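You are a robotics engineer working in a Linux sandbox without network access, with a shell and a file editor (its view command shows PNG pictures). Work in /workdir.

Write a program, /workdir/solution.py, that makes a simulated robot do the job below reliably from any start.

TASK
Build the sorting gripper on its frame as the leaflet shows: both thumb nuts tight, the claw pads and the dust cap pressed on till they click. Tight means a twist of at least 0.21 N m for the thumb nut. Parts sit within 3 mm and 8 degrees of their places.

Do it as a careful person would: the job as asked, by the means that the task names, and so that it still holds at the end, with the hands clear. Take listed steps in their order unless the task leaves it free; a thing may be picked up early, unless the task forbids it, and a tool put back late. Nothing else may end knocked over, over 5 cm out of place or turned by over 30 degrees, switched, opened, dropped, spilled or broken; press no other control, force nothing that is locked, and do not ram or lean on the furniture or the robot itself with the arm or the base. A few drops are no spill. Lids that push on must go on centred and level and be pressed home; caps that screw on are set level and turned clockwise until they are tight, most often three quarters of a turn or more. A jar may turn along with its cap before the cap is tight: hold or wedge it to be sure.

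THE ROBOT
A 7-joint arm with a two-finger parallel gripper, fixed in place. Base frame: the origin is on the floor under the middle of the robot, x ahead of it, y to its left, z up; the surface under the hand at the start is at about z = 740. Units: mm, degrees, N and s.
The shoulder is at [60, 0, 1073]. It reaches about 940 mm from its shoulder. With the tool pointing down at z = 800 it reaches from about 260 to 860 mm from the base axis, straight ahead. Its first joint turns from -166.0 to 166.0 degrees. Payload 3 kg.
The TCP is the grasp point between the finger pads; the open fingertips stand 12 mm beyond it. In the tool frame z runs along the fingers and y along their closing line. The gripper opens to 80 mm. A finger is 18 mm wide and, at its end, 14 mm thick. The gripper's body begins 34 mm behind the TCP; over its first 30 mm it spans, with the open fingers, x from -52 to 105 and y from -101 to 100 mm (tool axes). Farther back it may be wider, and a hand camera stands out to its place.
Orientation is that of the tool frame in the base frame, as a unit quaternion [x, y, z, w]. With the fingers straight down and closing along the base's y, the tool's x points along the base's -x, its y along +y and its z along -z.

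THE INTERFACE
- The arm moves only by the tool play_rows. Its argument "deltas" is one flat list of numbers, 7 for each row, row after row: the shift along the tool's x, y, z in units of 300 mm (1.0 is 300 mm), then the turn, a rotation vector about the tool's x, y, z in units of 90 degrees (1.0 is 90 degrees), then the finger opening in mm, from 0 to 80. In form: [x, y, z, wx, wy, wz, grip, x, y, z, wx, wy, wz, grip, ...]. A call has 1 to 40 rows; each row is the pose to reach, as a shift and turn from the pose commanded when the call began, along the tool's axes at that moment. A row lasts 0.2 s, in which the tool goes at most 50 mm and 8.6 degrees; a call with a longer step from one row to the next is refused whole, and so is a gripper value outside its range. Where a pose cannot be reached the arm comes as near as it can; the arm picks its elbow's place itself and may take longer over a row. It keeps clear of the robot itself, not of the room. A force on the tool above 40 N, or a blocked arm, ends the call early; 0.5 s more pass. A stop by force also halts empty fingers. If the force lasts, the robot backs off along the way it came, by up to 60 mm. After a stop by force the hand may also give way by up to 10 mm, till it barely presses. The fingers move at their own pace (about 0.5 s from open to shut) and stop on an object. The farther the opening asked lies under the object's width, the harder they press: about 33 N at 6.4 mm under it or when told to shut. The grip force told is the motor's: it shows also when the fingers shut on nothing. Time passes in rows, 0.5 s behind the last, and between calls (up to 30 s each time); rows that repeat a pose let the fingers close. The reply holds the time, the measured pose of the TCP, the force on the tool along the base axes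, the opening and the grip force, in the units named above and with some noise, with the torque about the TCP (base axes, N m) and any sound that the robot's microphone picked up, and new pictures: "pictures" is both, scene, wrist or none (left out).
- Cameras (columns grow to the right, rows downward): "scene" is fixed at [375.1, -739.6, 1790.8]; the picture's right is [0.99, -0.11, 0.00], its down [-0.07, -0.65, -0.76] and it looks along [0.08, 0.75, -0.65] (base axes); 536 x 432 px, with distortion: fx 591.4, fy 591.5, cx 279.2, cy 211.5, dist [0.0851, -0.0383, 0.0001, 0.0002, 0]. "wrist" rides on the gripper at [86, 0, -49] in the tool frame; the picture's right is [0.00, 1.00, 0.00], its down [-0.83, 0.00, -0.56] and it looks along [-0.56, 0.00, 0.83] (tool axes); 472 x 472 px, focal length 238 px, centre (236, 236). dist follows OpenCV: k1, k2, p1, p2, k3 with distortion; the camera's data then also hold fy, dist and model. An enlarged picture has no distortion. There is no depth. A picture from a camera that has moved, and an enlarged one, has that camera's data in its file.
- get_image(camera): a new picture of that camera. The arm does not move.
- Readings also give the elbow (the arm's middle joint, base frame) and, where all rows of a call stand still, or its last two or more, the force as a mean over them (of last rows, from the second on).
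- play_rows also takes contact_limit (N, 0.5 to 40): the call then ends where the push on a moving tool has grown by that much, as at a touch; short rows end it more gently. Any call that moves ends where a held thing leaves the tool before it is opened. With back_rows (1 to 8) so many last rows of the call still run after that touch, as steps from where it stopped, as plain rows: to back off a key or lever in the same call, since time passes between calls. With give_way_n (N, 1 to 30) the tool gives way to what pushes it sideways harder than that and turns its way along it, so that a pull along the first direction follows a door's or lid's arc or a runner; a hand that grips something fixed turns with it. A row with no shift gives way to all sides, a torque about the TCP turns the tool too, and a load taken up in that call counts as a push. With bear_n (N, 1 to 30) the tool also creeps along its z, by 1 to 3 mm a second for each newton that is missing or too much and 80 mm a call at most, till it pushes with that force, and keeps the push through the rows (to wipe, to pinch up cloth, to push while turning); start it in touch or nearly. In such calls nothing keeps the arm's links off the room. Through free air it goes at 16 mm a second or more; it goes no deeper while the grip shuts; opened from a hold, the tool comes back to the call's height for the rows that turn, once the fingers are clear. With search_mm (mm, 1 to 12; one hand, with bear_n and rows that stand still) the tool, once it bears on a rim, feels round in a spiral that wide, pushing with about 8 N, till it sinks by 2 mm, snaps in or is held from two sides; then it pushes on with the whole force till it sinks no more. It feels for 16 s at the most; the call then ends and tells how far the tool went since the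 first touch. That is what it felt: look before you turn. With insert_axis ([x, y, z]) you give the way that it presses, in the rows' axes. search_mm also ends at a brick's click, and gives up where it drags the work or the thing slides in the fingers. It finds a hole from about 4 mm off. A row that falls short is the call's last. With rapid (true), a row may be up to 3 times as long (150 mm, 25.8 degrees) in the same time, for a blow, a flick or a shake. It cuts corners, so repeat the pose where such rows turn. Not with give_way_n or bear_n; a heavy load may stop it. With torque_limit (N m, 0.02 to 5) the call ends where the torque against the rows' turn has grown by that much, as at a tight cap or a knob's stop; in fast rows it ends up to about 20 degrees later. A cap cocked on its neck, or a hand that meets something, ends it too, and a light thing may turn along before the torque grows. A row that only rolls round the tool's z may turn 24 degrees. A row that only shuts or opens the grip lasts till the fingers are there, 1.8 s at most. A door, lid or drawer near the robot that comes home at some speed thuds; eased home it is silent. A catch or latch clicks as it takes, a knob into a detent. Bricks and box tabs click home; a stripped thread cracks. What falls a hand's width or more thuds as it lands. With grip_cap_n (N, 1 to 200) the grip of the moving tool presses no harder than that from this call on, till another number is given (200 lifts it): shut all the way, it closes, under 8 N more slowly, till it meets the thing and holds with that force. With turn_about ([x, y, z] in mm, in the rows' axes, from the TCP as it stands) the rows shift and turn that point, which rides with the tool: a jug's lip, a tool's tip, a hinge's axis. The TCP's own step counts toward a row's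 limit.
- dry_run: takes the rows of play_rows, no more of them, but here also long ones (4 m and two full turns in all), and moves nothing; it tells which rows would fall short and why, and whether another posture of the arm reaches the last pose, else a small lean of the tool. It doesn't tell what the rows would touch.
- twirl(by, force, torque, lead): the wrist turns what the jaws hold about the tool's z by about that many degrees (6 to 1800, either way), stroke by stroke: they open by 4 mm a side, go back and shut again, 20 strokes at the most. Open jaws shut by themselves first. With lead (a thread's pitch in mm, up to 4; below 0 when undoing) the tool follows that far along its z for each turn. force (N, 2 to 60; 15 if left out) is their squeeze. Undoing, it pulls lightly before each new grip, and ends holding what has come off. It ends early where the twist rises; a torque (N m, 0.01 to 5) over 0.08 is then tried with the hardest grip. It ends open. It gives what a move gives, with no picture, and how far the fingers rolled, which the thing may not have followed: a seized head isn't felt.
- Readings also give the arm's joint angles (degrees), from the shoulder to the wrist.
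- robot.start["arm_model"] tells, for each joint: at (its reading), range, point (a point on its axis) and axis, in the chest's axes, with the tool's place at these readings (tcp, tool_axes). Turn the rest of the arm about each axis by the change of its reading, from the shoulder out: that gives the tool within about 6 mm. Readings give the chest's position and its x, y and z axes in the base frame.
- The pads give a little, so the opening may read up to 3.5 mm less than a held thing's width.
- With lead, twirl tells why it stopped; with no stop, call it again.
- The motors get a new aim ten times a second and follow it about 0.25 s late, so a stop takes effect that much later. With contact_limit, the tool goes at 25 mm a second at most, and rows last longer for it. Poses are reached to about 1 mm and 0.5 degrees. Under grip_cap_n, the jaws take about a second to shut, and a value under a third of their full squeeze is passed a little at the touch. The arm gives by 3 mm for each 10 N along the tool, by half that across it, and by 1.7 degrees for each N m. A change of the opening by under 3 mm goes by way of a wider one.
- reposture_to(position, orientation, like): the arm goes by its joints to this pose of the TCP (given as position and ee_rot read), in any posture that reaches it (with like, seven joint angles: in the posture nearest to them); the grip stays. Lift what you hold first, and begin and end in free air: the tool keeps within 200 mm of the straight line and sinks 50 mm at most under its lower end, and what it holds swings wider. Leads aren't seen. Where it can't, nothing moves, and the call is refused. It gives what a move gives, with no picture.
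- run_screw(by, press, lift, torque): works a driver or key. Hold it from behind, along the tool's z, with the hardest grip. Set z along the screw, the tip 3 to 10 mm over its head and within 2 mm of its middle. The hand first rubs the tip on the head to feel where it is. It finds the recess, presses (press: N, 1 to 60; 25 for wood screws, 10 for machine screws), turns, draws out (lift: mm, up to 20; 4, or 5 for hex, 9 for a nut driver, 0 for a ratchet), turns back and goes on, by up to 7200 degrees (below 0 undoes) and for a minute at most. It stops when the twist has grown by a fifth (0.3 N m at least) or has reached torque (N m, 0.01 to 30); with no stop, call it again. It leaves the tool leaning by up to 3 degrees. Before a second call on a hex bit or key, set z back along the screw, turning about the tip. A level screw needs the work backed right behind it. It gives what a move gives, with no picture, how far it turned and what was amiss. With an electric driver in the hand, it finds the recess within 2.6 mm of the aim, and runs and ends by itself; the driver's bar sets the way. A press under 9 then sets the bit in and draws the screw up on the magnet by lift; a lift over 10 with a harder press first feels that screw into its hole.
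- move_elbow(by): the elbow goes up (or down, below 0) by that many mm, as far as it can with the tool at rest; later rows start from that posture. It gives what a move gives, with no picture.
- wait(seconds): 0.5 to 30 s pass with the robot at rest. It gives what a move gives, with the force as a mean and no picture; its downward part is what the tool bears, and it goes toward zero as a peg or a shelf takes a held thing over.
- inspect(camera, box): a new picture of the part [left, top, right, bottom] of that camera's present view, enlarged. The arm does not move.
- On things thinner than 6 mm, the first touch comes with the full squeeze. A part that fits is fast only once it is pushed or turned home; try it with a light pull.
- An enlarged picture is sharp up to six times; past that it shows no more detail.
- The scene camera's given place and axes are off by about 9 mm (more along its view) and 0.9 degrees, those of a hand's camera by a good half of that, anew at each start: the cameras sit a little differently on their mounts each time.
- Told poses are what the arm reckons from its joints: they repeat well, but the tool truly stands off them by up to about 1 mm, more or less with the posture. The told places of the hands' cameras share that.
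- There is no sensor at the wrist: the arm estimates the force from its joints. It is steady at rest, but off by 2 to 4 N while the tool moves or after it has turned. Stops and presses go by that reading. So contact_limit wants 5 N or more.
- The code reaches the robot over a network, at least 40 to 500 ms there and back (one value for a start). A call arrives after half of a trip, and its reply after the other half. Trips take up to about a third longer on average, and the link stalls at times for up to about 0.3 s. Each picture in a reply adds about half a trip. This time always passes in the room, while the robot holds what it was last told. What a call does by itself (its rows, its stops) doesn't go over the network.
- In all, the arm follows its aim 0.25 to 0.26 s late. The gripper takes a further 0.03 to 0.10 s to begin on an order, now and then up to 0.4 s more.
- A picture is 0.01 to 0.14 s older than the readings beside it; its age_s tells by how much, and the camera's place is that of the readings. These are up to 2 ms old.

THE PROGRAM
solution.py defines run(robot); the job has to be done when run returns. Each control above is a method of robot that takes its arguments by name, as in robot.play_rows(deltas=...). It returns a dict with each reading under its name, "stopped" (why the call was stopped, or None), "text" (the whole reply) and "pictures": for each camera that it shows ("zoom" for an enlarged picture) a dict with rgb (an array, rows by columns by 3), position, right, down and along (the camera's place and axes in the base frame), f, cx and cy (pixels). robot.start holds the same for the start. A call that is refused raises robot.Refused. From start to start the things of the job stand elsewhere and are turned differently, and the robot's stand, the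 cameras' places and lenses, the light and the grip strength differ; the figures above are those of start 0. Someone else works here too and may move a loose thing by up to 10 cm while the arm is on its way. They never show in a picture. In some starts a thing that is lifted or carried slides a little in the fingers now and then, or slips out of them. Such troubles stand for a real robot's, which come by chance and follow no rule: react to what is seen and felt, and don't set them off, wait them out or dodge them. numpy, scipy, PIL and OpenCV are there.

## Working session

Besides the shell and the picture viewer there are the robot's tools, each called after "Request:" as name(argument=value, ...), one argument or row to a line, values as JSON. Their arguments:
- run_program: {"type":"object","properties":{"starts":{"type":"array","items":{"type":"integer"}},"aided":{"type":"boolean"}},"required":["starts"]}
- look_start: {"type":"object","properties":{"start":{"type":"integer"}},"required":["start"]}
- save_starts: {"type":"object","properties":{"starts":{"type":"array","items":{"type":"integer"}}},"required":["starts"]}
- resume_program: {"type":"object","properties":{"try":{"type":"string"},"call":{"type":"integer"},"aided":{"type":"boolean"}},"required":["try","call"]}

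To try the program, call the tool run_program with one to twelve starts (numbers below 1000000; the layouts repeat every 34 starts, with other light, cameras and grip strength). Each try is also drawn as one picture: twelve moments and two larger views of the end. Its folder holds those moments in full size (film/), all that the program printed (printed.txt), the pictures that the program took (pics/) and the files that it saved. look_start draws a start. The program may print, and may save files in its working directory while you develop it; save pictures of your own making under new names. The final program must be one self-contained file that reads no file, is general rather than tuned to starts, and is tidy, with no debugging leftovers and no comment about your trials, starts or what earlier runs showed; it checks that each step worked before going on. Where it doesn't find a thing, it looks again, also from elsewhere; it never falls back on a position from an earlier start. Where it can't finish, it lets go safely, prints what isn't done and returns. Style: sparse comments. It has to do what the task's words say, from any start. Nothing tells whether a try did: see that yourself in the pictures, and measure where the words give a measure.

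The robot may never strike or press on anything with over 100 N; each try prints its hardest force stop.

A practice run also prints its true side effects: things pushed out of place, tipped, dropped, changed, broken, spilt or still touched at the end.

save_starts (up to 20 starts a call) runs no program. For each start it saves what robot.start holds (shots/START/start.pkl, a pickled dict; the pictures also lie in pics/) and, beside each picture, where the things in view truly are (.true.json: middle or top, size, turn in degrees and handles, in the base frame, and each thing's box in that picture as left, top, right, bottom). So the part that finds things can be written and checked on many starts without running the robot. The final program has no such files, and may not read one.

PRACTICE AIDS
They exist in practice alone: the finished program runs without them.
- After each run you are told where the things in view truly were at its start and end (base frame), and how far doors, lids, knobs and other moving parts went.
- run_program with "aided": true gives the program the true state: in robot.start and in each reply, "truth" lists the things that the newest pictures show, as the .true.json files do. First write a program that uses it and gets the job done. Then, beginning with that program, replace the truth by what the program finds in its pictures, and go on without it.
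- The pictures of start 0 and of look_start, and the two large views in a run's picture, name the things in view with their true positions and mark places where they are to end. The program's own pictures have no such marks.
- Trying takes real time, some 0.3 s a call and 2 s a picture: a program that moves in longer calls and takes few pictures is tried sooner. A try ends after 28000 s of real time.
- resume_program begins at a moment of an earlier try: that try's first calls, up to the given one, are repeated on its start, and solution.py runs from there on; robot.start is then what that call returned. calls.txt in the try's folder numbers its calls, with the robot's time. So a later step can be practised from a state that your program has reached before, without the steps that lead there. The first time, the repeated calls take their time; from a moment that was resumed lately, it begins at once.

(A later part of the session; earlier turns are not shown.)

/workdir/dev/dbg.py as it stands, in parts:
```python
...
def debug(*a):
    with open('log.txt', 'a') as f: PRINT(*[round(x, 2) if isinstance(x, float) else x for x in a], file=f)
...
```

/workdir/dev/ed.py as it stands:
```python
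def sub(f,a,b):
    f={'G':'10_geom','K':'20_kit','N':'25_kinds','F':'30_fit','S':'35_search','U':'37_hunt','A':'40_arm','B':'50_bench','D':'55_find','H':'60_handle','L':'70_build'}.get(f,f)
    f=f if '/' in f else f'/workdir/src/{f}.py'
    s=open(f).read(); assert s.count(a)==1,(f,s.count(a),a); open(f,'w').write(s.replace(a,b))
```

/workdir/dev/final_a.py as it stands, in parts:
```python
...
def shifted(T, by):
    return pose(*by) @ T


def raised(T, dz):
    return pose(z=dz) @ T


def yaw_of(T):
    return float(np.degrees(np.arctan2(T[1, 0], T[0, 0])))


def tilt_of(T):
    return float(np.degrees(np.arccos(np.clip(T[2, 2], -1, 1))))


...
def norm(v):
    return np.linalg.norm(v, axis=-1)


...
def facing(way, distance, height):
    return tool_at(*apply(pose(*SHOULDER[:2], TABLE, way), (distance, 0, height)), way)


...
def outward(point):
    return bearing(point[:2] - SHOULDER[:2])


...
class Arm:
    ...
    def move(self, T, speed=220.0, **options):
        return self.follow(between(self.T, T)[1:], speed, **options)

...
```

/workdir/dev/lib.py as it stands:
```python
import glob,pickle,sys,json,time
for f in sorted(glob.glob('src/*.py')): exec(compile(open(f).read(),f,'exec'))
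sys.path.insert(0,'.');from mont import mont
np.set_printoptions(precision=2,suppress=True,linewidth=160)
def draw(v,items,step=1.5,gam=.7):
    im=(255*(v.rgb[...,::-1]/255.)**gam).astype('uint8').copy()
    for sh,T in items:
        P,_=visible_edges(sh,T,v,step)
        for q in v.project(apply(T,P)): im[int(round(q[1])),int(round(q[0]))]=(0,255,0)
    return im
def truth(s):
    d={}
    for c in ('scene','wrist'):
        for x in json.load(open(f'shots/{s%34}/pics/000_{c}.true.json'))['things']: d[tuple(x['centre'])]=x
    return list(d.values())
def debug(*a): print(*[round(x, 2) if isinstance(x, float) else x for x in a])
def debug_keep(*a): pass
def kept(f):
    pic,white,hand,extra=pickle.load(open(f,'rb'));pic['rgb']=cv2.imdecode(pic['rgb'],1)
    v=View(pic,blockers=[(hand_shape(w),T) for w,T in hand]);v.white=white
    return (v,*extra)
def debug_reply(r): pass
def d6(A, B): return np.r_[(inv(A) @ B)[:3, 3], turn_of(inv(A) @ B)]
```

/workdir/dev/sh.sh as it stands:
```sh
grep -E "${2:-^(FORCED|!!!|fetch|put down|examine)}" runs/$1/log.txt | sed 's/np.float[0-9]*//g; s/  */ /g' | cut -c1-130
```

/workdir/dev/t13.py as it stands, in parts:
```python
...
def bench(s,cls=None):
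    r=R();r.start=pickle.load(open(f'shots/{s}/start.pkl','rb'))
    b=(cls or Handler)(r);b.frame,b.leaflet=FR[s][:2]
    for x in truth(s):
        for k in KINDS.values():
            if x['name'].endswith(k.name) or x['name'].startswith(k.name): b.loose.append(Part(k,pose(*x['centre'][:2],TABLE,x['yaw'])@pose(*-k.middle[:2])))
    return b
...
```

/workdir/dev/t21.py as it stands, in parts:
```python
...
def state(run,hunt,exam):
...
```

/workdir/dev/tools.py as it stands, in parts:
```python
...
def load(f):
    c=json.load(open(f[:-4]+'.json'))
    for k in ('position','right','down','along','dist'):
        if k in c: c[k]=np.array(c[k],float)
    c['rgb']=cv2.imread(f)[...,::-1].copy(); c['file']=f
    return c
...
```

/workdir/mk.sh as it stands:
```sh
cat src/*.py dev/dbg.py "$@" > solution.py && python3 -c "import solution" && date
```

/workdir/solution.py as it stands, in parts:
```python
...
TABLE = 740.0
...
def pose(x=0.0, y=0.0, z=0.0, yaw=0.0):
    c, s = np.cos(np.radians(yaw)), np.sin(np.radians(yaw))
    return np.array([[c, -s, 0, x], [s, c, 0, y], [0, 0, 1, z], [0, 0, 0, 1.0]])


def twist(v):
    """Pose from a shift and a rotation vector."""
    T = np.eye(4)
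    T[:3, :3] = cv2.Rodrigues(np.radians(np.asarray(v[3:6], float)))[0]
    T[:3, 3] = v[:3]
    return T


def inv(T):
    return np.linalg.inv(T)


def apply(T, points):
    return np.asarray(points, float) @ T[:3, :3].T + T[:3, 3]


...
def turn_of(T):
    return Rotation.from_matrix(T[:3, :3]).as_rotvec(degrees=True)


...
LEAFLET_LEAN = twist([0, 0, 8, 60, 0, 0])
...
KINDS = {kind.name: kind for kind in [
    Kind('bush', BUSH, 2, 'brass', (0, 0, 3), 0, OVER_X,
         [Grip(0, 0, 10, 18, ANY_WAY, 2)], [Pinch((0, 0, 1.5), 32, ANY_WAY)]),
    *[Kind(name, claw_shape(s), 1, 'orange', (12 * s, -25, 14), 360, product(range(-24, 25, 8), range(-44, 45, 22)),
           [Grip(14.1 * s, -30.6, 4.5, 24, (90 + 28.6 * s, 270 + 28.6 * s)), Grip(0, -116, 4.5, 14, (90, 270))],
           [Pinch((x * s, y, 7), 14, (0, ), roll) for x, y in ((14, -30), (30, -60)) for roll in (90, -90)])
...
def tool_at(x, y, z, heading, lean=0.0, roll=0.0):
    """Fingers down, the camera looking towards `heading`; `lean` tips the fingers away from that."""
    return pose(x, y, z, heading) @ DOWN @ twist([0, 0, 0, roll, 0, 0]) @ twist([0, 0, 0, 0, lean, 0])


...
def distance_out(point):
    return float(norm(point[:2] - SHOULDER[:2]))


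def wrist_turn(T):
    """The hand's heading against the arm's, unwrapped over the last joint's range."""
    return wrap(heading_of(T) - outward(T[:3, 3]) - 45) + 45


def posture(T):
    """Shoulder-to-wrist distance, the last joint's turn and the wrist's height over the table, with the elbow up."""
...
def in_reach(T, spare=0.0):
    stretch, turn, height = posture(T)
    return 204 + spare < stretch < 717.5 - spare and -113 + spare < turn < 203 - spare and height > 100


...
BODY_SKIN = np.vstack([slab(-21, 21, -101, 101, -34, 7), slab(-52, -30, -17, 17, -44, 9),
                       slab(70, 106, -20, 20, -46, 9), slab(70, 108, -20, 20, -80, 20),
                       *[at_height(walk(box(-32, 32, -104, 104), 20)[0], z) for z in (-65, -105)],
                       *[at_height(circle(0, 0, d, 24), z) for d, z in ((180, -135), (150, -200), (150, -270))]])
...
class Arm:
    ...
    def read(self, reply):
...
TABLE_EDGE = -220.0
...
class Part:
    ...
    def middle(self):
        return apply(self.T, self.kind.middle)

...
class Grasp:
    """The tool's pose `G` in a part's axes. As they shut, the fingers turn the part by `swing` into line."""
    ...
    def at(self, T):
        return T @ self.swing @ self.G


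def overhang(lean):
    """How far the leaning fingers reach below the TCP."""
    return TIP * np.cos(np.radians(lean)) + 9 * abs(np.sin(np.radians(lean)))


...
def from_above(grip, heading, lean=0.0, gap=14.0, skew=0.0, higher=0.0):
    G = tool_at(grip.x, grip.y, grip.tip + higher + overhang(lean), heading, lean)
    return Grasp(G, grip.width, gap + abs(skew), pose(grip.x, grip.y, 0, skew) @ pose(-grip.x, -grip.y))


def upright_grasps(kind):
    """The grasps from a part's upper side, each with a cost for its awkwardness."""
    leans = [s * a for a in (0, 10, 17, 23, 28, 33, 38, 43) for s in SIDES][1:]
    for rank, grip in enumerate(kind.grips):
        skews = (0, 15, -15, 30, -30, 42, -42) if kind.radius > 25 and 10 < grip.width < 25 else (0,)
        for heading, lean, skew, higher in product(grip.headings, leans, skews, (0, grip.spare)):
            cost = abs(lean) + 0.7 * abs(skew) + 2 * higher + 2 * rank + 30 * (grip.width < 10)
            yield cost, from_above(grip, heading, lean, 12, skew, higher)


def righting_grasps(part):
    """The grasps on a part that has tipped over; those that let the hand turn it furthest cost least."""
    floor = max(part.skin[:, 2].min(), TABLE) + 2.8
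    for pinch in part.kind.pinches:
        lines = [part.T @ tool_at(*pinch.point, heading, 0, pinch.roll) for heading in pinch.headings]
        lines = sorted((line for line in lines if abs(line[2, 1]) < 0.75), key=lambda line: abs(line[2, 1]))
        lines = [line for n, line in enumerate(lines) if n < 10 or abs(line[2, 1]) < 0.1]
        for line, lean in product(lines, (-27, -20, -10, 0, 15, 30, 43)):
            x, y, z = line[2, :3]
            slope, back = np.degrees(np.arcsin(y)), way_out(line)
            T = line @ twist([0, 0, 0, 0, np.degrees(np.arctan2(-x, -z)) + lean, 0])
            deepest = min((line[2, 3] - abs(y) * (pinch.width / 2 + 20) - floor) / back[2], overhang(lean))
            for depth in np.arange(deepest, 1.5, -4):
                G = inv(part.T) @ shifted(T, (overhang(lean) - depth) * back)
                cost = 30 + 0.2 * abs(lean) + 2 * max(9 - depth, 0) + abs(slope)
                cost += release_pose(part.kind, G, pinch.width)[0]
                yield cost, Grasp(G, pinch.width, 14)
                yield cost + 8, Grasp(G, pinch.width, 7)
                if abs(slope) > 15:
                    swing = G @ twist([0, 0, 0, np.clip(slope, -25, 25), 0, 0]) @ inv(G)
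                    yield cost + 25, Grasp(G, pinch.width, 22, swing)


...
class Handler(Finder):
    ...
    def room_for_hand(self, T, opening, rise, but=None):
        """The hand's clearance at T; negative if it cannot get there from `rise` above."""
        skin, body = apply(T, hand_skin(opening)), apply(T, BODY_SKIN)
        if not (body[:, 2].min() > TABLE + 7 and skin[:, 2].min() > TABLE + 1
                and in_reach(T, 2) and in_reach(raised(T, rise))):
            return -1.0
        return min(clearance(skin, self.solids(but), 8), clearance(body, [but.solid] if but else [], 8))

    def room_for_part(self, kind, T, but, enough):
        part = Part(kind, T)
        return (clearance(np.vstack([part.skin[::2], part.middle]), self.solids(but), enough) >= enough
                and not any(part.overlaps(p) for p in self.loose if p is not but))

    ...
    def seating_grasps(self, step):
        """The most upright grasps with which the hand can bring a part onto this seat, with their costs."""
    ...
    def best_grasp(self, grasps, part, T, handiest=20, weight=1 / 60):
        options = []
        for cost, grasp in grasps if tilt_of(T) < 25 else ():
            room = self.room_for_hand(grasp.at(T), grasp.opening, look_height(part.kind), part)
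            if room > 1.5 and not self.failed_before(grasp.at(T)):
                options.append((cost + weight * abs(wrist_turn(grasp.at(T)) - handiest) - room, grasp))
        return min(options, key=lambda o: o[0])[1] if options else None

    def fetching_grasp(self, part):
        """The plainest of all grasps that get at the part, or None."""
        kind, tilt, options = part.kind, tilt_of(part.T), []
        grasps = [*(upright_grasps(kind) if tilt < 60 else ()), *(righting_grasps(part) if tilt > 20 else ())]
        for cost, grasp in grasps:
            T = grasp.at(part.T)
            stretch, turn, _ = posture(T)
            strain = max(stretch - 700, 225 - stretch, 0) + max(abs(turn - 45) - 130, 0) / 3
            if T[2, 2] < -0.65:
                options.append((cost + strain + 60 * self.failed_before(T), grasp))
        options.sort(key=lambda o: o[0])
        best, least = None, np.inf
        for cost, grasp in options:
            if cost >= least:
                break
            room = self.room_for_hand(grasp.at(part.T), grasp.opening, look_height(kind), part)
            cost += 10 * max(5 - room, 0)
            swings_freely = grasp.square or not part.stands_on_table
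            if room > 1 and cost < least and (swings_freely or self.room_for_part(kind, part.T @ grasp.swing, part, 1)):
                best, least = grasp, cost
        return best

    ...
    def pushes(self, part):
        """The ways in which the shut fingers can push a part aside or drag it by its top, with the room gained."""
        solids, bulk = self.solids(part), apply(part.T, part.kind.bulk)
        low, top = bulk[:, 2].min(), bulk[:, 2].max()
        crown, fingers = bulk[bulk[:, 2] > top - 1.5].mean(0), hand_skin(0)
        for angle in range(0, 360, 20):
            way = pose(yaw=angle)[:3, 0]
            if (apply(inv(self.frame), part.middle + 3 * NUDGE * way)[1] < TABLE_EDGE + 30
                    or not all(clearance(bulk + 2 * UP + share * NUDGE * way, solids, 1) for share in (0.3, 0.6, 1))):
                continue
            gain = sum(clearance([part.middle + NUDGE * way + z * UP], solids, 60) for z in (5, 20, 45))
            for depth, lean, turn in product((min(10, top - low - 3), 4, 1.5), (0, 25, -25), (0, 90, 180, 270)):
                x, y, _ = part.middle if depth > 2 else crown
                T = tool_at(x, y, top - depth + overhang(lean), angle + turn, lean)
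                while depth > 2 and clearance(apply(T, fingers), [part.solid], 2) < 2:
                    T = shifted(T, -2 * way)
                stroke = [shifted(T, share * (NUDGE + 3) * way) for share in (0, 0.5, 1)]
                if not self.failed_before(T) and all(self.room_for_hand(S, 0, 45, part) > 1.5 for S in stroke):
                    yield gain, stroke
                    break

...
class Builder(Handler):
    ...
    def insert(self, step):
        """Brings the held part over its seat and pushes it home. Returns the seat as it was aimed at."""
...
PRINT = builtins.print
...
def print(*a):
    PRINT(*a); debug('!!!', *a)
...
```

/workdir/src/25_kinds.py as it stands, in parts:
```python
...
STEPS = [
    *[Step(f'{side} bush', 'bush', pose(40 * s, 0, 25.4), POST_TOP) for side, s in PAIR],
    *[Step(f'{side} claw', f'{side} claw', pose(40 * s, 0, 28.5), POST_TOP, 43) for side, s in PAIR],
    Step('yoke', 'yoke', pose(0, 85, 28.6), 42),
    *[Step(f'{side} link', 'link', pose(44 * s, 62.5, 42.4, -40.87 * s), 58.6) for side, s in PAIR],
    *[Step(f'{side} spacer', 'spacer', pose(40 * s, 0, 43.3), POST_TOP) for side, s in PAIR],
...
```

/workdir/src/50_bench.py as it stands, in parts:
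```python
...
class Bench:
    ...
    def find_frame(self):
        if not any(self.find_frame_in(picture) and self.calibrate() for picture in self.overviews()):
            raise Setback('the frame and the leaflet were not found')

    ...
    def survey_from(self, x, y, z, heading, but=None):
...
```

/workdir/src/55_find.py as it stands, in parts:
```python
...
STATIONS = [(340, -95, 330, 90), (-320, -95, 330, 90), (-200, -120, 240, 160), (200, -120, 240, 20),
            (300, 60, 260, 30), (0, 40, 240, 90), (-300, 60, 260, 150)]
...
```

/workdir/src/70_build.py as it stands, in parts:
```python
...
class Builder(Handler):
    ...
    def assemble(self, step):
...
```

Request:
run_program(
  starts=[113,133],
)

```text
start 113: the program ran to its end; ended at 958 s after 514 calls; force stops 0; side effects: none; picture: runs/029_start113/film.png
truly, at the start (base frame, mm): flanged bush middle [86.0, 529.0, 749.0], turned 61.0 degrees; left claw middle [212.0, 653.0, 755.0], turned 122.0 degrees; drive link middle [746.0, 361.0, 745.0], turned 151.0 degrees; post spacer middle [57.0, 697.0, 749.0], turned -142.0 degrees; flanged bush middle [427.0, 271.0, 749.0], turned 117.0 degrees; right claw middle [556.0, 458.0, 755.0], turned 135.0 degrees; drive link middle [594.0, 86.0, 745.0], turned -115.0 degrees; post spacer middle [-50.0, 683.0, 749.0], turned -39.0 degrees; drive yoke middle [553.0, 593.0, 755.0], turned 142.0 degrees; cover plate middle [-6.0, 818.0, 754.0], turned -123.0 degrees; claw pad middle [621.0, 214.0, 749.0], turned -82.0 degrees; thumb nut middle [610.0, 368.0, 748.0], turned 46.0 degrees; claw pad middle [389.0, 222.0, 749.0], turned -39.0 degrees; thumb nut middle [414.0, 342.0, 748.0], turned -10.0 degrees; dust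 cap middle [333.0, 361.0, 748.0], turned -72.0 degrees
truly, at the end (base frame, mm): left claw middle [243.0, 527.0, 784.0], turned -45.0 degrees; drive link middle [335.0, 609.0, 788.0], turned 176.0 degrees; right claw middle [316.0, 454.0, 784.0], turned -45.0 degrees; drive link middle [397.0, 547.0, 788.0], turned -86.0 degrees; cover plate middle [359.0, 572.0, 815.0], turned -45.0 degrees; claw pad middle [260.0, 414.0, 780.0], turned -45.0 degrees; thumb nut middle [350.0, 506.0, 815.0], turned 141.0 degrees; claw pad middle [203.0, 472.0, 780.0], turned -46.0 degrees; thumb nut middle [293.0, 562.0, 815.0], turned 79.0 degrees; dust cap middle [436.0, 648.0, 815.0], turned -125.0 degrees
cover: it slipped out of the fingers
left pad: it is not where it was
The gripper is built.

start 133: the program ran to its end; ended at 946 s after 506 calls; force stops 0; side effects: none; picture: runs/029_start133/film.png
truly, at the start (base frame, mm): flanged bush middle [758.0, -402.0, 749.0], turned 109.0 degrees; left claw middle [662.0, 23.0, 755.0], turned 139.0 degrees; drive link middle [464.0, -679.0, 745.0], turned 49.0 degrees; post spacer middle [789.0, -330.0, 749.0], turned 96.0 degrees; flanged bush middle [578.0, -555.0, 749.0], turned 50.0 degrees; right claw middle [425.0, -450.0, 755.0], turned -138.0 degrees; drive link middle [405.0, -527.0, 745.0], turned 139.0 degrees; post spacer middle [729.0, -207.0, 749.0], turned -151.0 degrees; drive yoke middle [204.0, -743.0, 755.0], turned 97.0 degrees; cover plate middle [924.0, -159.0, 754.0], turned 138.0 degrees; claw pad middle [275.0, -460.0, 749.0], turned 20.0 degrees; thumb nut middle [515.0, -604.0, 748.0], turned -166.0 degrees; claw pad middle [346.0, -601.0, 749.0], turned -57.0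 degrees; thumb nut middle [302.0, -309.0, 748.0], turned -1.0 degrees; dust cap middle [199.0, -466.0, 748.0], turned -13.0 degrees
truly, at the end (base frame, mm): left claw middle [528.0, -242.0, 784.0], turned -135.0 degrees; right claw middle [454.0, -316.0, 784.0], turned -135.0 degrees; drive link middle [609.0, -335.0, 788.0], turned 85.0 degrees; cover plate middle [571.0, -359.0, 815.0], turned -135.0 degrees; claw pad middle [472.0, -203.0, 780.0], turned 45.0 degrees; thumb nut middle [506.0, -350.0, 815.0], turned -106.0 degrees; claw pad middle [414.0, -260.0, 780.0], turned -135.0 degrees; thumb nut middle [562.0, -293.0, 815.0], turned 106.0 degrees; dust cap middle [649.0, -436.0, 815.0], turned 3.0 degrees
cap: it is not where it was
The gripper is built.
```

```bash
cd /workdir && sed -n 20,52p runs/028_start113/calls.txt | tr '\n' ';'; echo; sed -n 20,52p runs/028_start133/calls.txt | tr '\n' ';'; cat > dev/m11.py <<'E'

def run(robot):
    robot.start['pictures'] = {**robot.get_image(camera='wrist')['pictures']}
    b = Builder(robot)
    b.arm.move(raised(b.arm.T, 200))
    b.arm.move(facing(outward(b.arm.T[:3,3]) - 50, 400, 400))
    robot.start['pictures'].update(robot.get_image(camera='scene')['pictures'])
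    b.find_frame()
    for station in STATIONS:
        if len(b.loose) < len(STEPS):
            b.survey_from(*station)
    old = np.array([86, 529, 749.]) if b.frame[1, 3] > 0 else np.array([758, -402, 749.])
    for p in b.loose: debug(p.kind.name, p.middle, yaw_of(p.T), p.score)
    p = min((p for p in b.loose if p.kind.name == 'bush'), key=lambda p: norm(p.middle - old))
    p.T = shifted(p.T, (old - p.middle) * [1, 1, 0])
    nudge = b.nudge
    def stop(part):
        pickle.dump((b.frame, b.leaflet, [(p.kind.name, p.T) for p in b.loose], b.loose.index(part), b.failed_grasps), open('state.pkl', 'wb'))
        for p in b.loose: debug(p.kind.name, p.middle, yaw_of(p.T), tilt_of(p.T), p.score)
        raise KeyError
    b.nudge = stop
    with suppress(KeyError):
        b.assemble(STEPS[0])
E
sh mk.sh dev/m11.py
```

```text
20 34.1 s inspect;21 34.4 s inspect;22 34.7 s inspect;23 68.8 s play_rows;24 70.0 s wait;25 70.1 s get_image;26 70.4 s inspect;27 70.7 s inspect;28 70.9 s inspect;29 71.2 s inspect;30 104.7 s play_rows;31 105.9 s wait;32 106.0 s inspect;33 109.9 s play_rows;34 111.1 s wait;35 111.2 s get_image;36 111.5 s inspect;37 111.8 s inspect;38 112.0 s inspect;39 112.3 s inspect;40 144.4 s play_rows;41 145.6 s wait;42 145.7 s get_image;43 149.5 s play_rows;44 150.6 s wait;45 150.8 s get_image;46 154.5 s play_rows;47 155.7 s wait;48 155.9 s get_image;49 162.7 s play_rows;50 163.8 s wait;51 164.0 s inspect;52 167.7 s play_rows;
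20 31.9 s inspect;21 32.2 s inspect;22 32.5 s inspect;23 67.0 s play_rows;24 68.2 s wait;25 68.3 s get_image;26 68.6 s inspect;27 68.9 s inspect;28 69.2 s inspect;29 69.5 s inspect;30 103.1 s play_rows;31 104.3 s wait;32 104.5 s inspect;33 107.2 s play_rows;34 108.4 s wait;35 108.6 s get_image;36 108.9 s inspect;37 109.2 s inspect;38 109.5 s inspect;39 109.8 s inspect;40 142.6 s play_rows;41 143.8 s wait;42 144.0 s get_image;43 147.8 s play_rows;44 149.0 s wait;45 149.2 s get_image;46 152.9 s play_rows;47 154.1 s wait;48 154.4 s get_image;49 161.1 s play_rows;50 162.3 s wait;51 162.5 s inspect;52 166.5 s play_rows;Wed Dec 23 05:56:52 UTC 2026
```

Request:
resume_program(
  try="028_start113",
  call=32,
)

```text
start 113: the program ran to its end; ended at 285 s after 61 calls; force stops 0; side effects: none; picture: runs/030_start113/film.png
truly, at the start (base frame, mm): flanged bush middle [86.0, 529.0, 749.0], turned 61.0 degrees; left claw middle [212.0, 653.0, 755.0], turned 122.0 degrees; drive link middle [746.0, 361.0, 745.0], turned 151.0 degrees; post spacer middle [57.0, 697.0, 749.0], turned -142.0 degrees; flanged bush middle [427.0, 271.0, 749.0], turned 117.0 degrees; right claw middle [556.0, 458.0, 755.0], turned 135.0 degrees; drive link middle [594.0, 86.0, 745.0], turned -115.0 degrees; post spacer middle [-50.0, 683.0, 749.0], turned -39.0 degrees; drive yoke middle [553.0, 593.0, 755.0], turned 142.0 degrees; cover plate middle [-6.0, 818.0, 754.0], turned -123.0 degrees; claw pad middle [621.0, 214.0, 749.0], turned -82.0 degrees; thumb nut middle [610.0, 368.0, 748.0], turned 46.0 degrees; claw pad middle [389.0, 222.0, 749.0], turned -39.0 degrees; thumb nut middle [414.0, 342.0, 748.0], turned -10.0 degrees; dust cap middle [333.0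, 361.0, 748.0], turned -72.0 degrees
truly, at the end (base frame, mm): flanged bush middle [94.0, 582.0, 749.0], turned 65.0 degrees; left claw middle [212.0, 653.0, 755.0], turned 122.0 degrees; drive link middle [746.0, 361.0, 745.0], turned 151.0 degrees; post spacer middle [57.0, 697.0, 749.0], turned -142.0 degrees; flanged bush middle [427.0, 271.0, 749.0], turned 117.0 degrees; right claw middle [556.0, 458.0, 755.0], turned 135.0 degrees; post spacer middle [-50.0, 683.0, 749.0], turned -39.0 degrees; drive yoke middle [553.0, 593.0, 755.0], turned 142.0 degrees; cover plate middle [-6.0, 818.0, 754.0], turned -123.0 degrees; claw pad middle [621.0, 214.0, 749.0], turned -82.0 degrees; thumb nut middle [610.0, 368.0, 748.0], turned 46.0 degrees; thumb nut middle [414.0, 342.0, 748.0], turned -10.0 degrees
left bush: it is not where it was
```

Request:
resume_program(
  try="028_start133",
  call=32,
)

```text
start 133: the program ran to its end; ended at 280 s after 61 calls; force stops 0; side effects: none; picture: runs/031_start133/film.png
truly, at the start (base frame, mm): flanged bush middle [758.0, -402.0, 749.0], turned 109.0 degrees; left claw middle [662.0, 23.0, 755.0], turned 139.0 degrees; drive link middle [464.0, -679.0, 745.0], turned 49.0 degrees; post spacer middle [789.0, -330.0, 749.0], turned 96.0 degrees; flanged bush middle [578.0, -555.0, 749.0], turned 50.0 degrees; right claw middle [425.0, -450.0, 755.0], turned -138.0 degrees; drive link middle [405.0, -527.0, 745.0], turned 139.0 degrees; post spacer middle [729.0, -207.0, 749.0], turned -151.0 degrees; drive yoke middle [204.0, -743.0, 755.0], turned 97.0 degrees; cover plate middle [924.0, -159.0, 754.0], turned 138.0 degrees; claw pad middle [275.0, -460.0, 749.0], turned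 20.0 degrees; thumb nut middle [515.0, -604.0, 748.0], turned -166.0 degrees; claw pad middle [346.0, -601.0, 749.0], turned -57.0 degrees; thumb nut middle [302.0, -309.0, 748.0], turned -1.0 degrees; dust cap middle [199.0, -466.0, 748.0], turned -13.0 degrees
truly, at the end (base frame, mm): flanged bush middle [709.0, -467.0, 749.0], turned 108.0 degrees; left claw middle [662.0, 23.0, 755.0], turned 139.0 degrees; drive link middle [464.0, -679.0, 745.0], turned 49.0 degrees; post spacer middle [789.0, -330.0, 749.0], turned 96.0 degrees; flanged bush middle [578.0, -555.0, 749.0], turned 50.0 degrees; right claw middle [425.0, -450.0, 755.0], turned -138.0 degrees; drive link middle [405.0, -527.0, 745.0], turned 139.0 degrees; post spacer middle [729.0, -207.0, 749.0], turned -151.0 degrees; cover plate middle [924.0, -159.0, 754.0], turned 138.0 degrees; claw pad middle [275.0, -460.0, 749.0], turned 20.0 degrees; thumb nut middle [515.0, -604.0, 748.0], turned -166.0 degrees; claw pad middle [346.0, -601.0, 749.0], turned -57.0 degrees; thumb nut middle [302.0, -309.0, 748.0], turned -1.0 degrees; dust cap middle [199.0, -466.0, 748.0], turned -13.0 degrees; leaflet middle [725.0, -641.0, 873.0], turned -137.0 degrees
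left bush: it is not where it was
```

```bash
cd /workdir && for r in 030_start113 031_start133; do cat runs/$r/log.txt | sed 's/np.float[0-9]*//g; s/  */ /g' | cut -c1-170; done
```

```text
 ~ 106.0 ['6.05 times; it has an f, cx and cy of its own'] [1.6, 0.9, 2.0]
leaflet 0.87 [ 6.6 -17.53 -0.2 ] 0.49
calibrated 0.79 [321.73 533.78 740. ] -44.89 [-1.46 1.31 6.21] [-0.33 0.08 0.56]
survey [] 10
survey [] 15
left claw [211.52 653.2 755. ] 121.96 0.83
right claw [556.28 458.1 755. ] 135.1 0.81
cover [ -6. 818.6 754. ] -123.06 0.77
link [594.56 85.92 745. ] 65.35 0.84
cap [332.55 360.27 748.5 ] 22.26 0.9
pad [621.11 213.87 749.38] 98.44 0.83
link [746.17 361.51 745. ] 151.66 0.77
spacer [ 57.12 696.89 748.6 ] -22.77 0.8
spacer [-49.66 682.84 748.6 ] -1.79 0.77
pad [389.05 222.1 749.38] 141.49 0.74
nut [412.92 342.19 748.2 ] 18.13 0.71
bush [426.46 271.16 748.8 ] -3.0 0.69
nut [609.27 367.82 748.2 ] 17.1 0.68
bush [ 94.44 582.31 748.8 ] -0.01 0.67
yoke [554.48 593.38 755. ] 142.6 0.61
===== left bush 180.6 [92.1, 26.6, 0.6, 81.4, -0.2, 72.1, 47.4]
table 0.02 0.0 [ 0.24 0.92 0. 0. 0. -1.72]
!!! left bush: it is not where it was
===== left bush 216.0 [83.3, 23.4, 3.6, 131.0, -3.2, 25.7, -20.1]
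survey [('nut', 0.54)] 14
locate [((3.96), 0.76, 2), ((1.96), 0.46, 132)]
examine [((6.32), 0.85, 0), ((6.34), 0.85, 0)] [-195.9 -126.52 8.7 ]
left claw [211.17 653.11 755. ] 122.03 0.0 0.81
right claw [557.59 459.17 755. ] 135.17 0.0 0.79
cover [ -6.39 817.9 754. ] -123.16 0.0 0.79
cap [333.56 360.89 748.5 ] -31.98 0.0 0.95
link [594.56 85.92 745. ] 65.35 0.0 0.84
spacer [-49.85 682.48 748.6 ] 0.07 0.0 0.88
spacer [ 56.82 696.69 748.6 ] 0.53 0.0 0.87
pad [621.11 213.87 749.38] 98.44 0.0 0.83
link [746.17 361.51 745. ] 151.66 0.0 0.77
pad [389.05 222.1 749.38] 141.49 0.0 0.74
bush [426.46 271.16 748.8 ] -3.0 0.0 0.69
nut [609.27 367.82 748.2 ] 17.1 0.0 0.68
yoke [554.48 593.38 755. ] 142.6 0.0 0.61
nut [ 90.94 578.59 748.2 ] -0.94 0.0 0.54
bush [ 93.65 582.39 748.8 ] -37.01 0.0 1.0
 ~ 104.5 ['5.90 times; it has an f, cx and cy of its own'] [-1.6, -1.3, 0.8]
leaflet 0.94 [-2.13 3.23 0.05] 0.26
calibrated 0.81 [ 534.03 -321.66 740. ] -134.82 [ 4.93 -3.61 5.06] [-0.13 0.35 -0.22]
survey [] 10
survey [] 15
right claw [ 424.25 -449.53 755. ] -137.78 0.83
left claw [661.78 22.08 755. ] 138.67 0.8
link [ 405.1 -526.74 745. ] 139.24 0.87
cover [ 924.79 -159.06 754. ] 137.91 0.73
spacer [ 729.83 -207.17 748.6 ] -33.97 0.89
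spacer [ 790.15 -330.21 748.6 ] 1.37 0.87
link [ 464.05 -678.18 745. ] 49.37 0.8
pad [ 274.46 -460.33 749.38] 20.53 0.82
pad [ 345.98 -600.84 749.38] 123.64 0.81
cap [ 199.42 -466.87 748.5 ] 10.92 0.82
yoke [ 204.46 -742.49 755. ] 96.5 0.71
bush [ 709.97 -467.08 748.8 ] -30.05 0.74
bush [ 578.85 -556.34 748.8 ] 0.42 0.7
nut [ 300.05 -308.99 748.2 ] -0.68 0.7
nut [ 514.28 -603.06 748.2 ] 15.9 0.67
===== left bush 178.6 [-2.6, 15.2, 0.2, 98.9, -0.5, 65.9, 42.9]
fetch 0.0 [ 0. -10. -0.] [0. 0. 0.] 18 805.49
table 0.04 0.0 [-3.46 -0.44 0. 0. 0. -0.01]
!!! left bush: it is not where it was
===== left bush 212.6 [-28.5, 62.6, -2.3, 60.8, 2.9, 46.8, -1.3]
survey [('cover', 0.5), ('bush', 0.5)] 14
locate [((7.44), 0.78, 0)]
examine [((7.19), 0.8, 0), ((7.19), 0.8, 0)] [-20.15 226.05 8.59]
right claw [ 424.25 -449.53 755. ] -137.78 0.0 0.83
left claw [661.78 22.08 755. ] 138.67 0.0 0.8
link [ 405.1 -526.74 745. ] 139.24 0.0 0.87
link [ 464.05 -678.18 745. ] 49.37 0.0 0.8
pad [ 274.46 -460.33 749.38] 20.53 0.0 0.82
pad [ 345.98 -600.84 749.38] 123.64 0.0 0.81
cap [ 199.42 -466.87 748.5 ] 10.92 0.0 0.82
spacer [ 728.48 -207.08 748.6 ] 0.12 0.0 0.81
spacer [ 788.71 -329.76 748.6 ] 28.18 0.0 0.81
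yoke [ 204.46 -742.49 755. ] 96.5 0.0 0.71
nut [ 300.05 -308.99 748.2 ] -0.68 0.0 0.7
nut [ 514.28 -603.06 748.2 ] 15.9 0.0 0.67
cover [ 924.79 -159.06 754. ] 137.91 0.0 0.5
bush [ 578.85 -556.34 748.8 ] 0.42 0.0 0.5
bush [ 708.56 -466.71 748.8 ] -0.0 0.0 1.0
```

```bash
cd /workdir && cat > dev/t24.py <<'E'
import sys, pickle, time; sys.path.insert(0, '.')
from solution import *
import solution as S
class R:
    start = pickle.load(open(sorted(__import__('glob').glob('shots/*/start.pkl'))[0], 'rb'))
b = Builder(R)
b.frame, b.leaflet, loose, i, fg = pickle.load(open('runs/031_start133/state.pkl', 'rb'))
b.loose = [Part(KINDS[n], T) for n, T in loose]
part = b.loose[i]
PRINT(apply(inv(b.frame), part.middle), (inv(b.frame) @ b.leaflet)[:3, 3], distance_out(part.middle), outward(part.middle) - yaw_of(b.frame))
res = []
o = outward(part.middle)
for h in range(-110, 200, 10):
    for lean in range(-44, 45, 4):
        for roll in (0, 8, -8, 15, -15):
            for tip in (10, 12, 14):
                T = tool_at(*part.middle[:2], TABLE + tip + overhang(lean), o + h, lean, roll)
                r = b.room_for_hand(T, 26, 50, part)
                if r > 1: res.append((round(r, 1), h, lean, roll, tip, round(posture(T)[0])))
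for roll in (0, 8, 15):
    for tip in (10, 12, 14):
        PRINT(roll, tip, sorted([r for r in res if abs(r[3]) == roll and r[4] == tip], reverse=True)[:6])
PRINT(posture(tool_at(*part.middle[:2], TABLE + 24, o)))
E
python3 dev/t24.py
```

```text
[-20.15 226.05   8.8 ] [ 82.4  253.33  12.69] 799.0287993258453 99.08513008510798
0 10 [(2.8, -30, -4, 0, 10, 707), (1.6, -30, -8, 0, 10, 697)]
0 12 [(3.6, -30, -4, 0, 12, 707), (2.1, -20, -4, 0, 12, 706), (1.6, -30, -8, 0, 12, 696)]
0 14 [(4.1, -20, -4, 0, 14, 706), (3.6, -30, -4, 0, 14, 707), (2.1, -10, -4, 0, 14, 705), (2.0, 0, -4, 0, 14, 705), (1.6, -30, -8, 0, 14, 696), (1.3, 10, -4, 0, 14, 705)]
8 10 [(3.8, -30, 0, -8, 10, 706), (3.2, -20, 0, -8, 10, 710)]
8 12 [(4.8, -30, 0, -8, 12, 706), (3.4, -20, 0, -8, 12, 710), (2.3, -10, -4, 8, 12, 711), (1.4, -30, -4, -8, 12, 695), (1.3, -10, 0, -8, 12, 714)]
8 14 [(7.4, -20, -4, 8, 14, 715), (4.8, -30, 0, -8, 14, 706), (4.6, -20, 0, -8, 14, 710), (4.3, -10, -4, 8, 14, 710), (2.4, -30, -4, -8, 14, 694), (2.0, 0, -4, 8, 14, 706)]
15 10 [(5.1, -30, 4, -15, 10, 709), (2.5, -20, -8, 15, 10, 714)]
15 12 [(6.1, -30, 4, -15, 12, 708), (4.0, -20, -8, 15, 12, 714), (2.3, -30, 0, -15, 12, 697), (1.5, -20, 0, -15, 12, 705)]
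15 14 [(7.2, -30, 4, -15, 14, 708), (5.5, -20, -8, 15, 14, 713), (4.3, -30, 0, -15, 14, 697), (1.6, -10, 0, -15, 14, 712), (1.5, -20, 0, -15, 14, 704), (1.4, -20, -12, 15, 14, 702)]
(np.float64(718.3077011077866), np.float64(0.0), np.float64(231.0))
```

```bash
cd /workdir && cat dev/t13.py; cat dev/m8.py; ls shots | tr '\n' ' '
```

```text
exec(open('dev/lib.py').read())
FR=pickle.load(open('dev/frames2.pkl','rb'))
class R: pass
def bench(s,cls=None):
    r=R();r.start=pickle.load(open(f'shots/{s}/start.pkl','rb'))
    b=(cls or Handler)(r);b.frame,b.leaflet=FR[s][:2]
    for x in truth(s):
        for k in KINDS.values():
            if x['name'].endswith(k.name) or x['name'].startswith(k.name): b.loose.append(Part(k,pose(*x['centre'][:2],TABLE,x['yaw'])@pose(*-k.middle[:2])))
    return b
if __name__=='__main__':
  for s in map(int,sys.argv[1:]) if sys.argv[1:] else range(34):
    b=bench(s);out=[];t0=time.time();n=len(b.loose)
    b.arm.T=b.over_frame(-320,-95,330,90)
    def go(T,tag):
        if not b.route(T): out.append("NOROUTE "+tag)
        b.arm.T=T
    for st in STEPS:
        c=[p for p in b.loose if p.kind is st.kind]
        gs=b.seating_grasps(st)
        if gs[0][1].G[2,2]>-.999: out.append(f'LEANSEAT {st.name}')
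        if c:
            p=min(c,key=lambda p:norm(p.middle-(b.frame@st.seat)[:3,3]));g=b.best_grasp(gs,p,p.T)
            if not g:
                g=b.fetching_grasp(p)
                if g:
                    b.arm.opening=b.arm.width=g.opening;T=g.at(p.T)
                    go(raised(T,45+.4*p.kind.radius),'f');b.loose.remove(p);b.held=Part(p.kind,inv(g.G));b.held.width=g.width;b.arm.T=raised(T,35)
                    room=b.room_for_hand(T,g.opening,0)
                    q=b.free_place(release_pose(p.kind,g.G,g.width)[1],gs)
                    out.append(f'{st.name} r{distance_out(p.middle):.0f} L{180-tilt_of(T):.0f} S{yaw_of(g.swing):.0f} w{g.width} c{room:.0f} mv{norm(d6(p.T,q.T)[:3]):.0f}/{d6(p.T,q.T)[5]:.0f}'+'' if q.stands_on_table else ' FALL')
                    b.arm.opening=b.arm.width=g.width
                    go(raised(q.T@g.G,35),'c');b.held=None;p=q;b.loose.append(p)
                    g=b.best_grasp(gs,p,p.T)
                else: out.append(f'FAIL {st.name} r{distance_out(p.middle):.0f} yaw-out {wrap(yaw_of(p.T)-outward(p.middle)):.0f}')
            if g:
                b.arm.opening=b.arm.width=g.opening
                go(raised(p.T@g.G,45+.4*p.kind.radius),'p '+st.name)
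            b.loose.remove(p)
            if g:
                S,c=b.seat_for(st,b.frame@st.seat,g.G,g.width)
                b.arm.opening=b.arm.width=g.width
                b.held=Part(p.kind,inv(g.G));b.arm.T=raised(p.T@g.G,35);go(raised(S@g.G,st.drop+12),'s '+st.name);b.held=None
        b.fitted[st.name]=Part(st.kind,b.frame@st.seat)
    print(s,round(time.time()-t0),out,flush=True)
# forced drops with recovery
RNG=[None];DROPPED=set();PDROP=0.4
plain_carry=Handler.carry
def dropping_carry(self, goal):
    if RNG[0] is None: RNG[0]=np.random.default_rng(int(self.frame[0,3]*1000))
    rng=RNG[0];key=len(self.fitted)
    over=abs(apply(inv(self.frame),goal[:3,3])[0])<90
    if key in DROPPED or not over: return plain_carry(self,goal)
    DROPPED.add(key)
    if rng.random()>PDROP: return plain_carry(self,goal)
    a=self.arm;path=self.route(goal)
    run=np.cumsum(np.r_[0,norm(np.diff(np.array(path)[:,:3,3],axis=0))])
    at=max(run[-1]-rng.uniform(0,170),10)
    n=max(int(np.searchsorted(run,at-25)),1)
    a.follow(path[:n],150)
    d=d6(a.T,path[min(n+2,len(path)-1)]);d/=max(norm(d[:3])/18,norm(d[3:])/7,1)
    w=self.held.width+5.0
    a.play([a.T@twist(d*k) for k in (1,2)],[w,w])
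    debug('FORCED DROP',self.held.kind.name,apply(inv(self.frame),(a.T@self.held.T)[:3,3]))
    a.move(raised(a.T,20));a.set_opening(0)
    self.check_held()
    raise Setback('regripped')
Handler.carry=dropping_carry
0 1 10 11 12 13 14 15 16 17 18 19 2 20 21 22 23 24 25 26 27 28 29 3 30 31 32 33 4 5 6 7 8 9 
```

```bash
cd /workdir && cat > dev/t25.py <<'E'
src=open('dev/t13.py').read().split("if __name__")[0];exec(src)
import solution as SOL
SOL.debug=lambda *a:None
seed=int(sys.argv[1]);rng=np.random.default_rng(seed);fails=[];n=0;nud=0;T0=time.time()
for s in rng.permutation(34):
    b=bench(s)
    for st in STEPS:
        c=[p for p in b.loose if p.kind is st.kind]
        if c:
            gs=b.seating_grasps(st)
            p=min(c,key=lambda p:norm(p.middle-(b.frame@st.seat)[:3,3]));T=p.T;r0=distance_out(p.middle)
            for k in range(3):
                for _ in range(50):
                    p.T=shifted(T,pose(yaw=rng.uniform(0,360))[:3,0]*rng.uniform(40,100))
                    if b.room_for_part(p.kind,p.T,p,5) and apply(inv(b.frame),p.skin)[:,1].min()>TABLE_EDGE: break
                else: continue
                n+=1
                if not (b.best_grasp(gs,p,p.T) or b.fetching_grasp(p)):
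                    push=next(b.pushes(p),None) is not None
                    fails.append((s,st.name,p.T,push))
                    print(s,st.name,'push' if push else 'NONE',f'r{r0:.0f}->{distance_out(p.middle):.0f}',apply(inv(b.frame),p.middle)[:2].round(),flush=True)
            b.loose.remove(p)
        b.fitted[st.name]=Part(st.kind,b.frame@st.seat)
    if time.time()-T0>480: break
print(n,len(fails));pickle.dump(fails,open(f'dev/fails{seed}.pkl','wb'))
E
sh mk.sh; (OMP_NUM_THREADS=1 python3 dev/t25.py 1 > /tmp/a1.txt 2>&1 &) ; OMP_NUM_THREADS=1 python3 dev/t25.py 2 > /tmp/a2.txt 2>&1; sleep 25; cat /tmp/a1.txt /tmp/a2.txt
```

```text
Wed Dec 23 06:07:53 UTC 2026
29 cover NONE r882->934 [-445.  213.]
29 cover NONE r882->907 [-469.  161.]
33 left link push r647->722 [192. 251.]
6 left bush NONE r857->919 [-276.  269.]
6 left bush NONE r857->896 [-258.  253.]
23 right bush NONE r835->918 [325. 377.]
23 right bush NONE r835->894 [365. 340.]
17 cover NONE r840->933 [-452.  162.]
27 right bush NONE r875->916 [-349.  187.]
16 right pad NONE r799->890 [419. 284.]
26 right nut NONE r755->839 [208. 395.]
31 left bush NONE r805->890 [-141.  297.]
31 right link NONE r790->869 [368. 267.]
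31 right link push r790->791 [214. 223.]
31 cover NONE r879->949 [-464.  203.]
31 cover NONE r879->975 [-442.  250.]
2 cover NONE r883->953 [-547.   54.]
2 cover NONE r883->944 [-494.   95.]
2 cover NONE r883->952 [-470.  127.]
24 left bush NONE r855->918 [-299.  206.]
24 left bush NONE r855->930 [-279.  230.]
24 cover NONE r880->959 [-380.  205.]
24 cover NONE r880->966 [-424.  182.]
30 right spacer NONE r733->777 [-220.  238.]
30 right spacer NONE r733->771 [-220.  231.]
6 left bush NONE r857->906 [-300.  241.]
10 right spacer NONE r813->890 [-321.  289.]
10 right pad push r770->814 [289. 298.]
15 cap NONE r805->876 [357. 276.]
16 left link push r753->813 [207. 248.]
13 left link push r599->647 [216. 173.]
0 right pad push r761->843 [328. 281.]
31 left bush NONE r805->886 [-140.  292.]
31 cover NONE r879->960 [-411.  252.]
31 cover NONE r879->933 [-399.  228.]
31 cover NONE r879->900 [-376.  204.]
17 cover NONE r840->919 [-421.  172.]
1167 14
```

```bash
cd /workdir && tail -1 /tmp/a1.txt; python3 - <<'E'
exec(open('dev/ed.py').read())
sub('H', "for a in (0, 10, 17, 23, 28, 33, 38, 43)", "for a in (0, 5, 10, 17, 23, 28, 33, 38, 43)")
sub('H', '''def righting_grasps(part):''', '''def cramped_grasps(kind):
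    """High and narrow grasps, also with the hand rolled to one side, for a part that is hemmed in."""
    for grip in kind.grips:
        for heading, lean, roll, skew in product(grip.headings, range(-48, 49, 4), (0, 8, -8, 15, -15),
                                                 (0, 10, -10, 20, -20) if kind.period > 30 else (0,)):
            grasp = from_above(grip, heading, lean, 8, skew, grip.spare + 1)
            swing = grasp.swing @ grasp.G @ twist([0, 0, 0, roll, 0, 0]) @ inv(grasp.G)
            gap = 8 + 0.6 * abs(skew) + 0.2 * abs(roll)
            yield abs(lean) + 2 * abs(roll) + abs(skew), Grasp(grasp.G, grip.width, gap, swing)


def righting_grasps(part):''')
sub('H', '''    def fetching_grasp(self, part):
        """The plainest of all grasps that get at the part, or None."""
        kind, tilt, options = part.kind, tilt_of(part.T), []
        grasps = [*(upright_grasps(kind) if tilt < 60 else ()), *(righting_grasps(part) if tilt > 20 else ())]
''', '''    def fetching_grasp(self, part):
        kind, tilt = part.kind, tilt_of(part.T)
        grasps = [*(upright_grasps(kind) if tilt < 60 else ()), *(righting_grasps(part) if tilt > 20 else ())]
        return self.plainest(grasps, part) or self.plainest(cramped_grasps(kind) if tilt < 60 else (), part)

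    def plainest(self, grasps, part):
        """The plainest of these grasps that gets at the part, or None."""
        kind, options = part.kind, []
''')
sub('H', "            for depth, lean, turn in product((min(10, top - low - 3), 4, 1.5), (0, 25, -25), (0, 90, 180, 270)):\n",
"            depths, leans = (min(10, top - low - 3), 4, 1.5), (0, 10, -10, 25, -25, 40, -40)\n            for depth, lean, turn in product(depths, leans, (0, 90, 180, 270)):\n")
E
sh mk.sh; cat > dev/t26.py <<'E'
src=open('dev/t13.py').read().split("if __name__")[0];exec(src)
import solution as SOL
SOL.debug=lambda *a:None
for s,name,T,_ in pickle.load(open(f'dev/fails{sys.argv[1]}.pkl','rb')):
    b=bench(s)
    for st in STEPS:
        c=[p for p in b.loose if p.kind is st.kind]
        if c:
            p=min(c,key=lambda p:norm(p.middle-(b.frame@st.seat)[:3,3]))
            if st.name==name: break
            b.loose.remove(p)
        b.fitted[st.name]=Part(st.kind,b.frame@st.seat)
    p.T=T;t=time.time();g=b.fetching_grasp(p);t1=time.time()
    print(s,name,f'r{distance_out(p.middle):.0f}',apply(inv(b.leaflet@inv(LEAFLET_LEAN)),p.middle)[:2].round(),(round(wrist_turn(g.at(T))),round(180-tilt_of(g.at(T))),turn_of(g.swing).round(),round(b.room_for_hand(g.at(T),g.opening,45,p),1)) if g else len(list(b.pushes(p))),round(t1-t),round(time.time()-t1),flush=True)
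E
(OMP_NUM_THREADS=1 python3 dev/t26.py 1 > /tmp/a1.txt 2>&1 &  OMP_NUM_THREADS=1 python3 dev/t26.py 2 > /tmp/a2.txt 2>&1; wait); cat /tmp/a1.txt /tmp/a2.txt
```

```text
1032 24
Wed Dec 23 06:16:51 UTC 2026
29 cover r934 [-450.  -22.] 0 13 11
29 cover r907 [-478.  -72.] 1 12 10
33 left link r722 [238.  -6.] (-53, 37, array([ -6.,   1., -15.]), 1.6) 39 0
6 left bush r919 [-316.   43.] 0 11 9
6 left bush r896 [-299.   26.] 0 10 9
23 right bush r918 [324. 110.] 0 11 9
23 right bush r894 [362.  70.] 0 11 10
17 cover r933 [-481.   13.] 0 13 11
27 right bush r916 [-271.  -55.] 0 11 10
16 right pad r890 [336. -24.] 1 5 11
26 right nut r839 [218. 155.] 0 4 18
31 left bush r890 [-238.   32.] 0 10 6
31 right link r869 [272.  22.] 1 16 8
31 right link r791 [120. -27.] 6 29 3
31 cover r949 [-557.  -74.] 0 12 9
31 cover r975 [-536.  -26.] 0 11 9
2 cover r953 [-623. -207.] 0 13 9
2 cover r944 [-572. -164.] 0 12 10
2 cover r952 [-548. -131.] 0 12 10
24 left bush r918 [-258.  -18.] 0 9 9
24 left bush r930 [-239.    7.] 0 10 7
24 cover r959 [-339.  -21.] 0 11 9
24 cover r966 [-383.  -46.] 0 10 9
24 cover r918 [-369.  -95.] 0 11 9
30 right spacer r777 [-236.   42.] (70, 31, array([-12.,  -5.,   7.]), 4.6) 21 0
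30 right spacer r771 [-237.   35.] (68, 22, array([-14.,  -5.,   4.]), 7.1) 18 0
6 left bush r906 [-342.   17.] 0 11 10
10 right spacer r890 [-304.    2.] 0 11 10
10 right pad r814 [296. 108.] (118, 15, array([ -0., -15.,  -0.]), 8) 2 0
15 cap r876 [239.  24.] 0 11 9
16 left link r813 [120. -32.] 8 22 5
13 left link r647 [174. -31.] 15 38 6
0 right pad r843 [314.  70.] (157, 22, array([ -0., -14.,   4.]), 6.3) 2 0
31 left bush r886 [-236.   28.] 0 12 6
31 cover r960 [-506.  -23.] 0 12 11
31 cover r933 [-493.  -46.] 0 12 11
31 cover r900 [-469.  -69.] 0 11 10
17 cover r919 [-449.   17.] 0 12 11
```

```bash
cd /workdir && cat > dev/t27.py <<'E'
import sys; sys.path.insert(0,'.')
from solution import *
for tip in (4,10,13,17):
  out=[]
  for lean in (0,20,30,43,48,55,60,65):
    best=[]
    for h,l in ((180,lean),(0,-lean)):
        r=950
        while r>600:
            T=tool_at(60+r,0,TABLE+tip+overhang(l),h,l)
            if in_reach(T,2): break
            r-=2
        best.append((r,round(apply(T,BODY_SKIN)[:,2].min()-TABLE),round(posture(T)[2])))
    out.append((lean,best[0]))
  PRINT(tip,out)
E
python3 dev/t27.py; grep -h -B3 -A8 "not where it was" runs/02[479]*/log.txt | grep -E "not where|examine|fetch" | sed 's/np.float[0-9]*//g; s/  */ /g' | cut -c1-150 | head -40
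```

```text
4 [(0, (794, 50, 223)), (20, (852, 42, 183)), (30, (872, 31, 154)), (43, (884, 16, 110)), (48, (600, 10, 92)), (55, (600, 1, 65)), (60, (600, -5, 45)), (65, (600, -11, 25))]
10 [(0, (794, 56, 229)), (20, (854, 48, 189)), (30, (874, 37, 160)), (43, (886, 22, 116)), (48, (600, 16, 98)), (55, (600, 7, 71)), (60, (600, 1, 51)), (65, (600, -5, 31))]
13 [(0, (796, 59, 232)), (20, (854, 51, 192)), (30, (874, 40, 163)), (43, (888, 25, 119)), (48, (888, 19, 101)), (55, (600, 10, 74)), (60, (600, 4, 54)), (65, (600, -2, 34))]
17 [(0, (796, 63, 236)), (20, (854, 55, 196)), (30, (874, 44, 167)), (43, (888, 29, 123)), (48, (890, 23, 105)), (55, (600, 14, 78)), (60, (600, 8, 58)), (65, (600, 2, 38))]
!!! yoke: it is not where it was
examine [((8.01), 0.8, 0), ((7.97), 0.8, 0)] [ 379.71 -157.88 14.82]
!!! right claw: it is not where it was
examine [((8.69), 0.84, 0)] [155.66 71.51 14.77]
!!! right pad: it is not where it was
examine [((7.31), 0.81, 0), ((7.32), 0.81, 0)] [482.29 -32.95 9.07]
!!! left bush: it is not where it was
examine [((7.78), 0.78, 0), ((7.78), 0.78, 0)] [-141.95 213.63 8.02]
examine [((5.59), 0.53, 0)] [329.35 166.06 4.84]
!!! left link: it is not where it was
examine [((7.69), 0.82, 0)] [330.8 170.32 4.85]
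!!! left pad: it is not where it was
examine [((7.58), 0.84, 1), ((7.58), 0.84, 1)] [271.22 101.95 9.6 ]
fetch 0.0 [ 0. 0. -0.] [0. 0. 0.] 24 438.06
!!! right claw: it is not where it was
examine [((8.73), 0.86, 0)] [215.48 -83.42 14.93]
fetch 0.0 [ 0. 0. -0.] [0. 0. 0.] 24 378.09
!!! right bush: it is not where it was
examine [((7.92), 0.8, 0), ((7.93), 0.8, 0)] [187.59 208.01 9.07]
fetch 0.0 [ -0. -10. -0.] [0. 0. 0.] 18 708.29
!!! left pad: it is not where it was
examine [((7.45), 0.83, 0), ((7.46), 0.83, 0)] [ 347.57 -179.64 9.41]
!!! cap: it is not where it was
examine [((6.62), 0.91, 0), ((6.63), 0.91, 0)] [392.97 -83.84 7.73]
```

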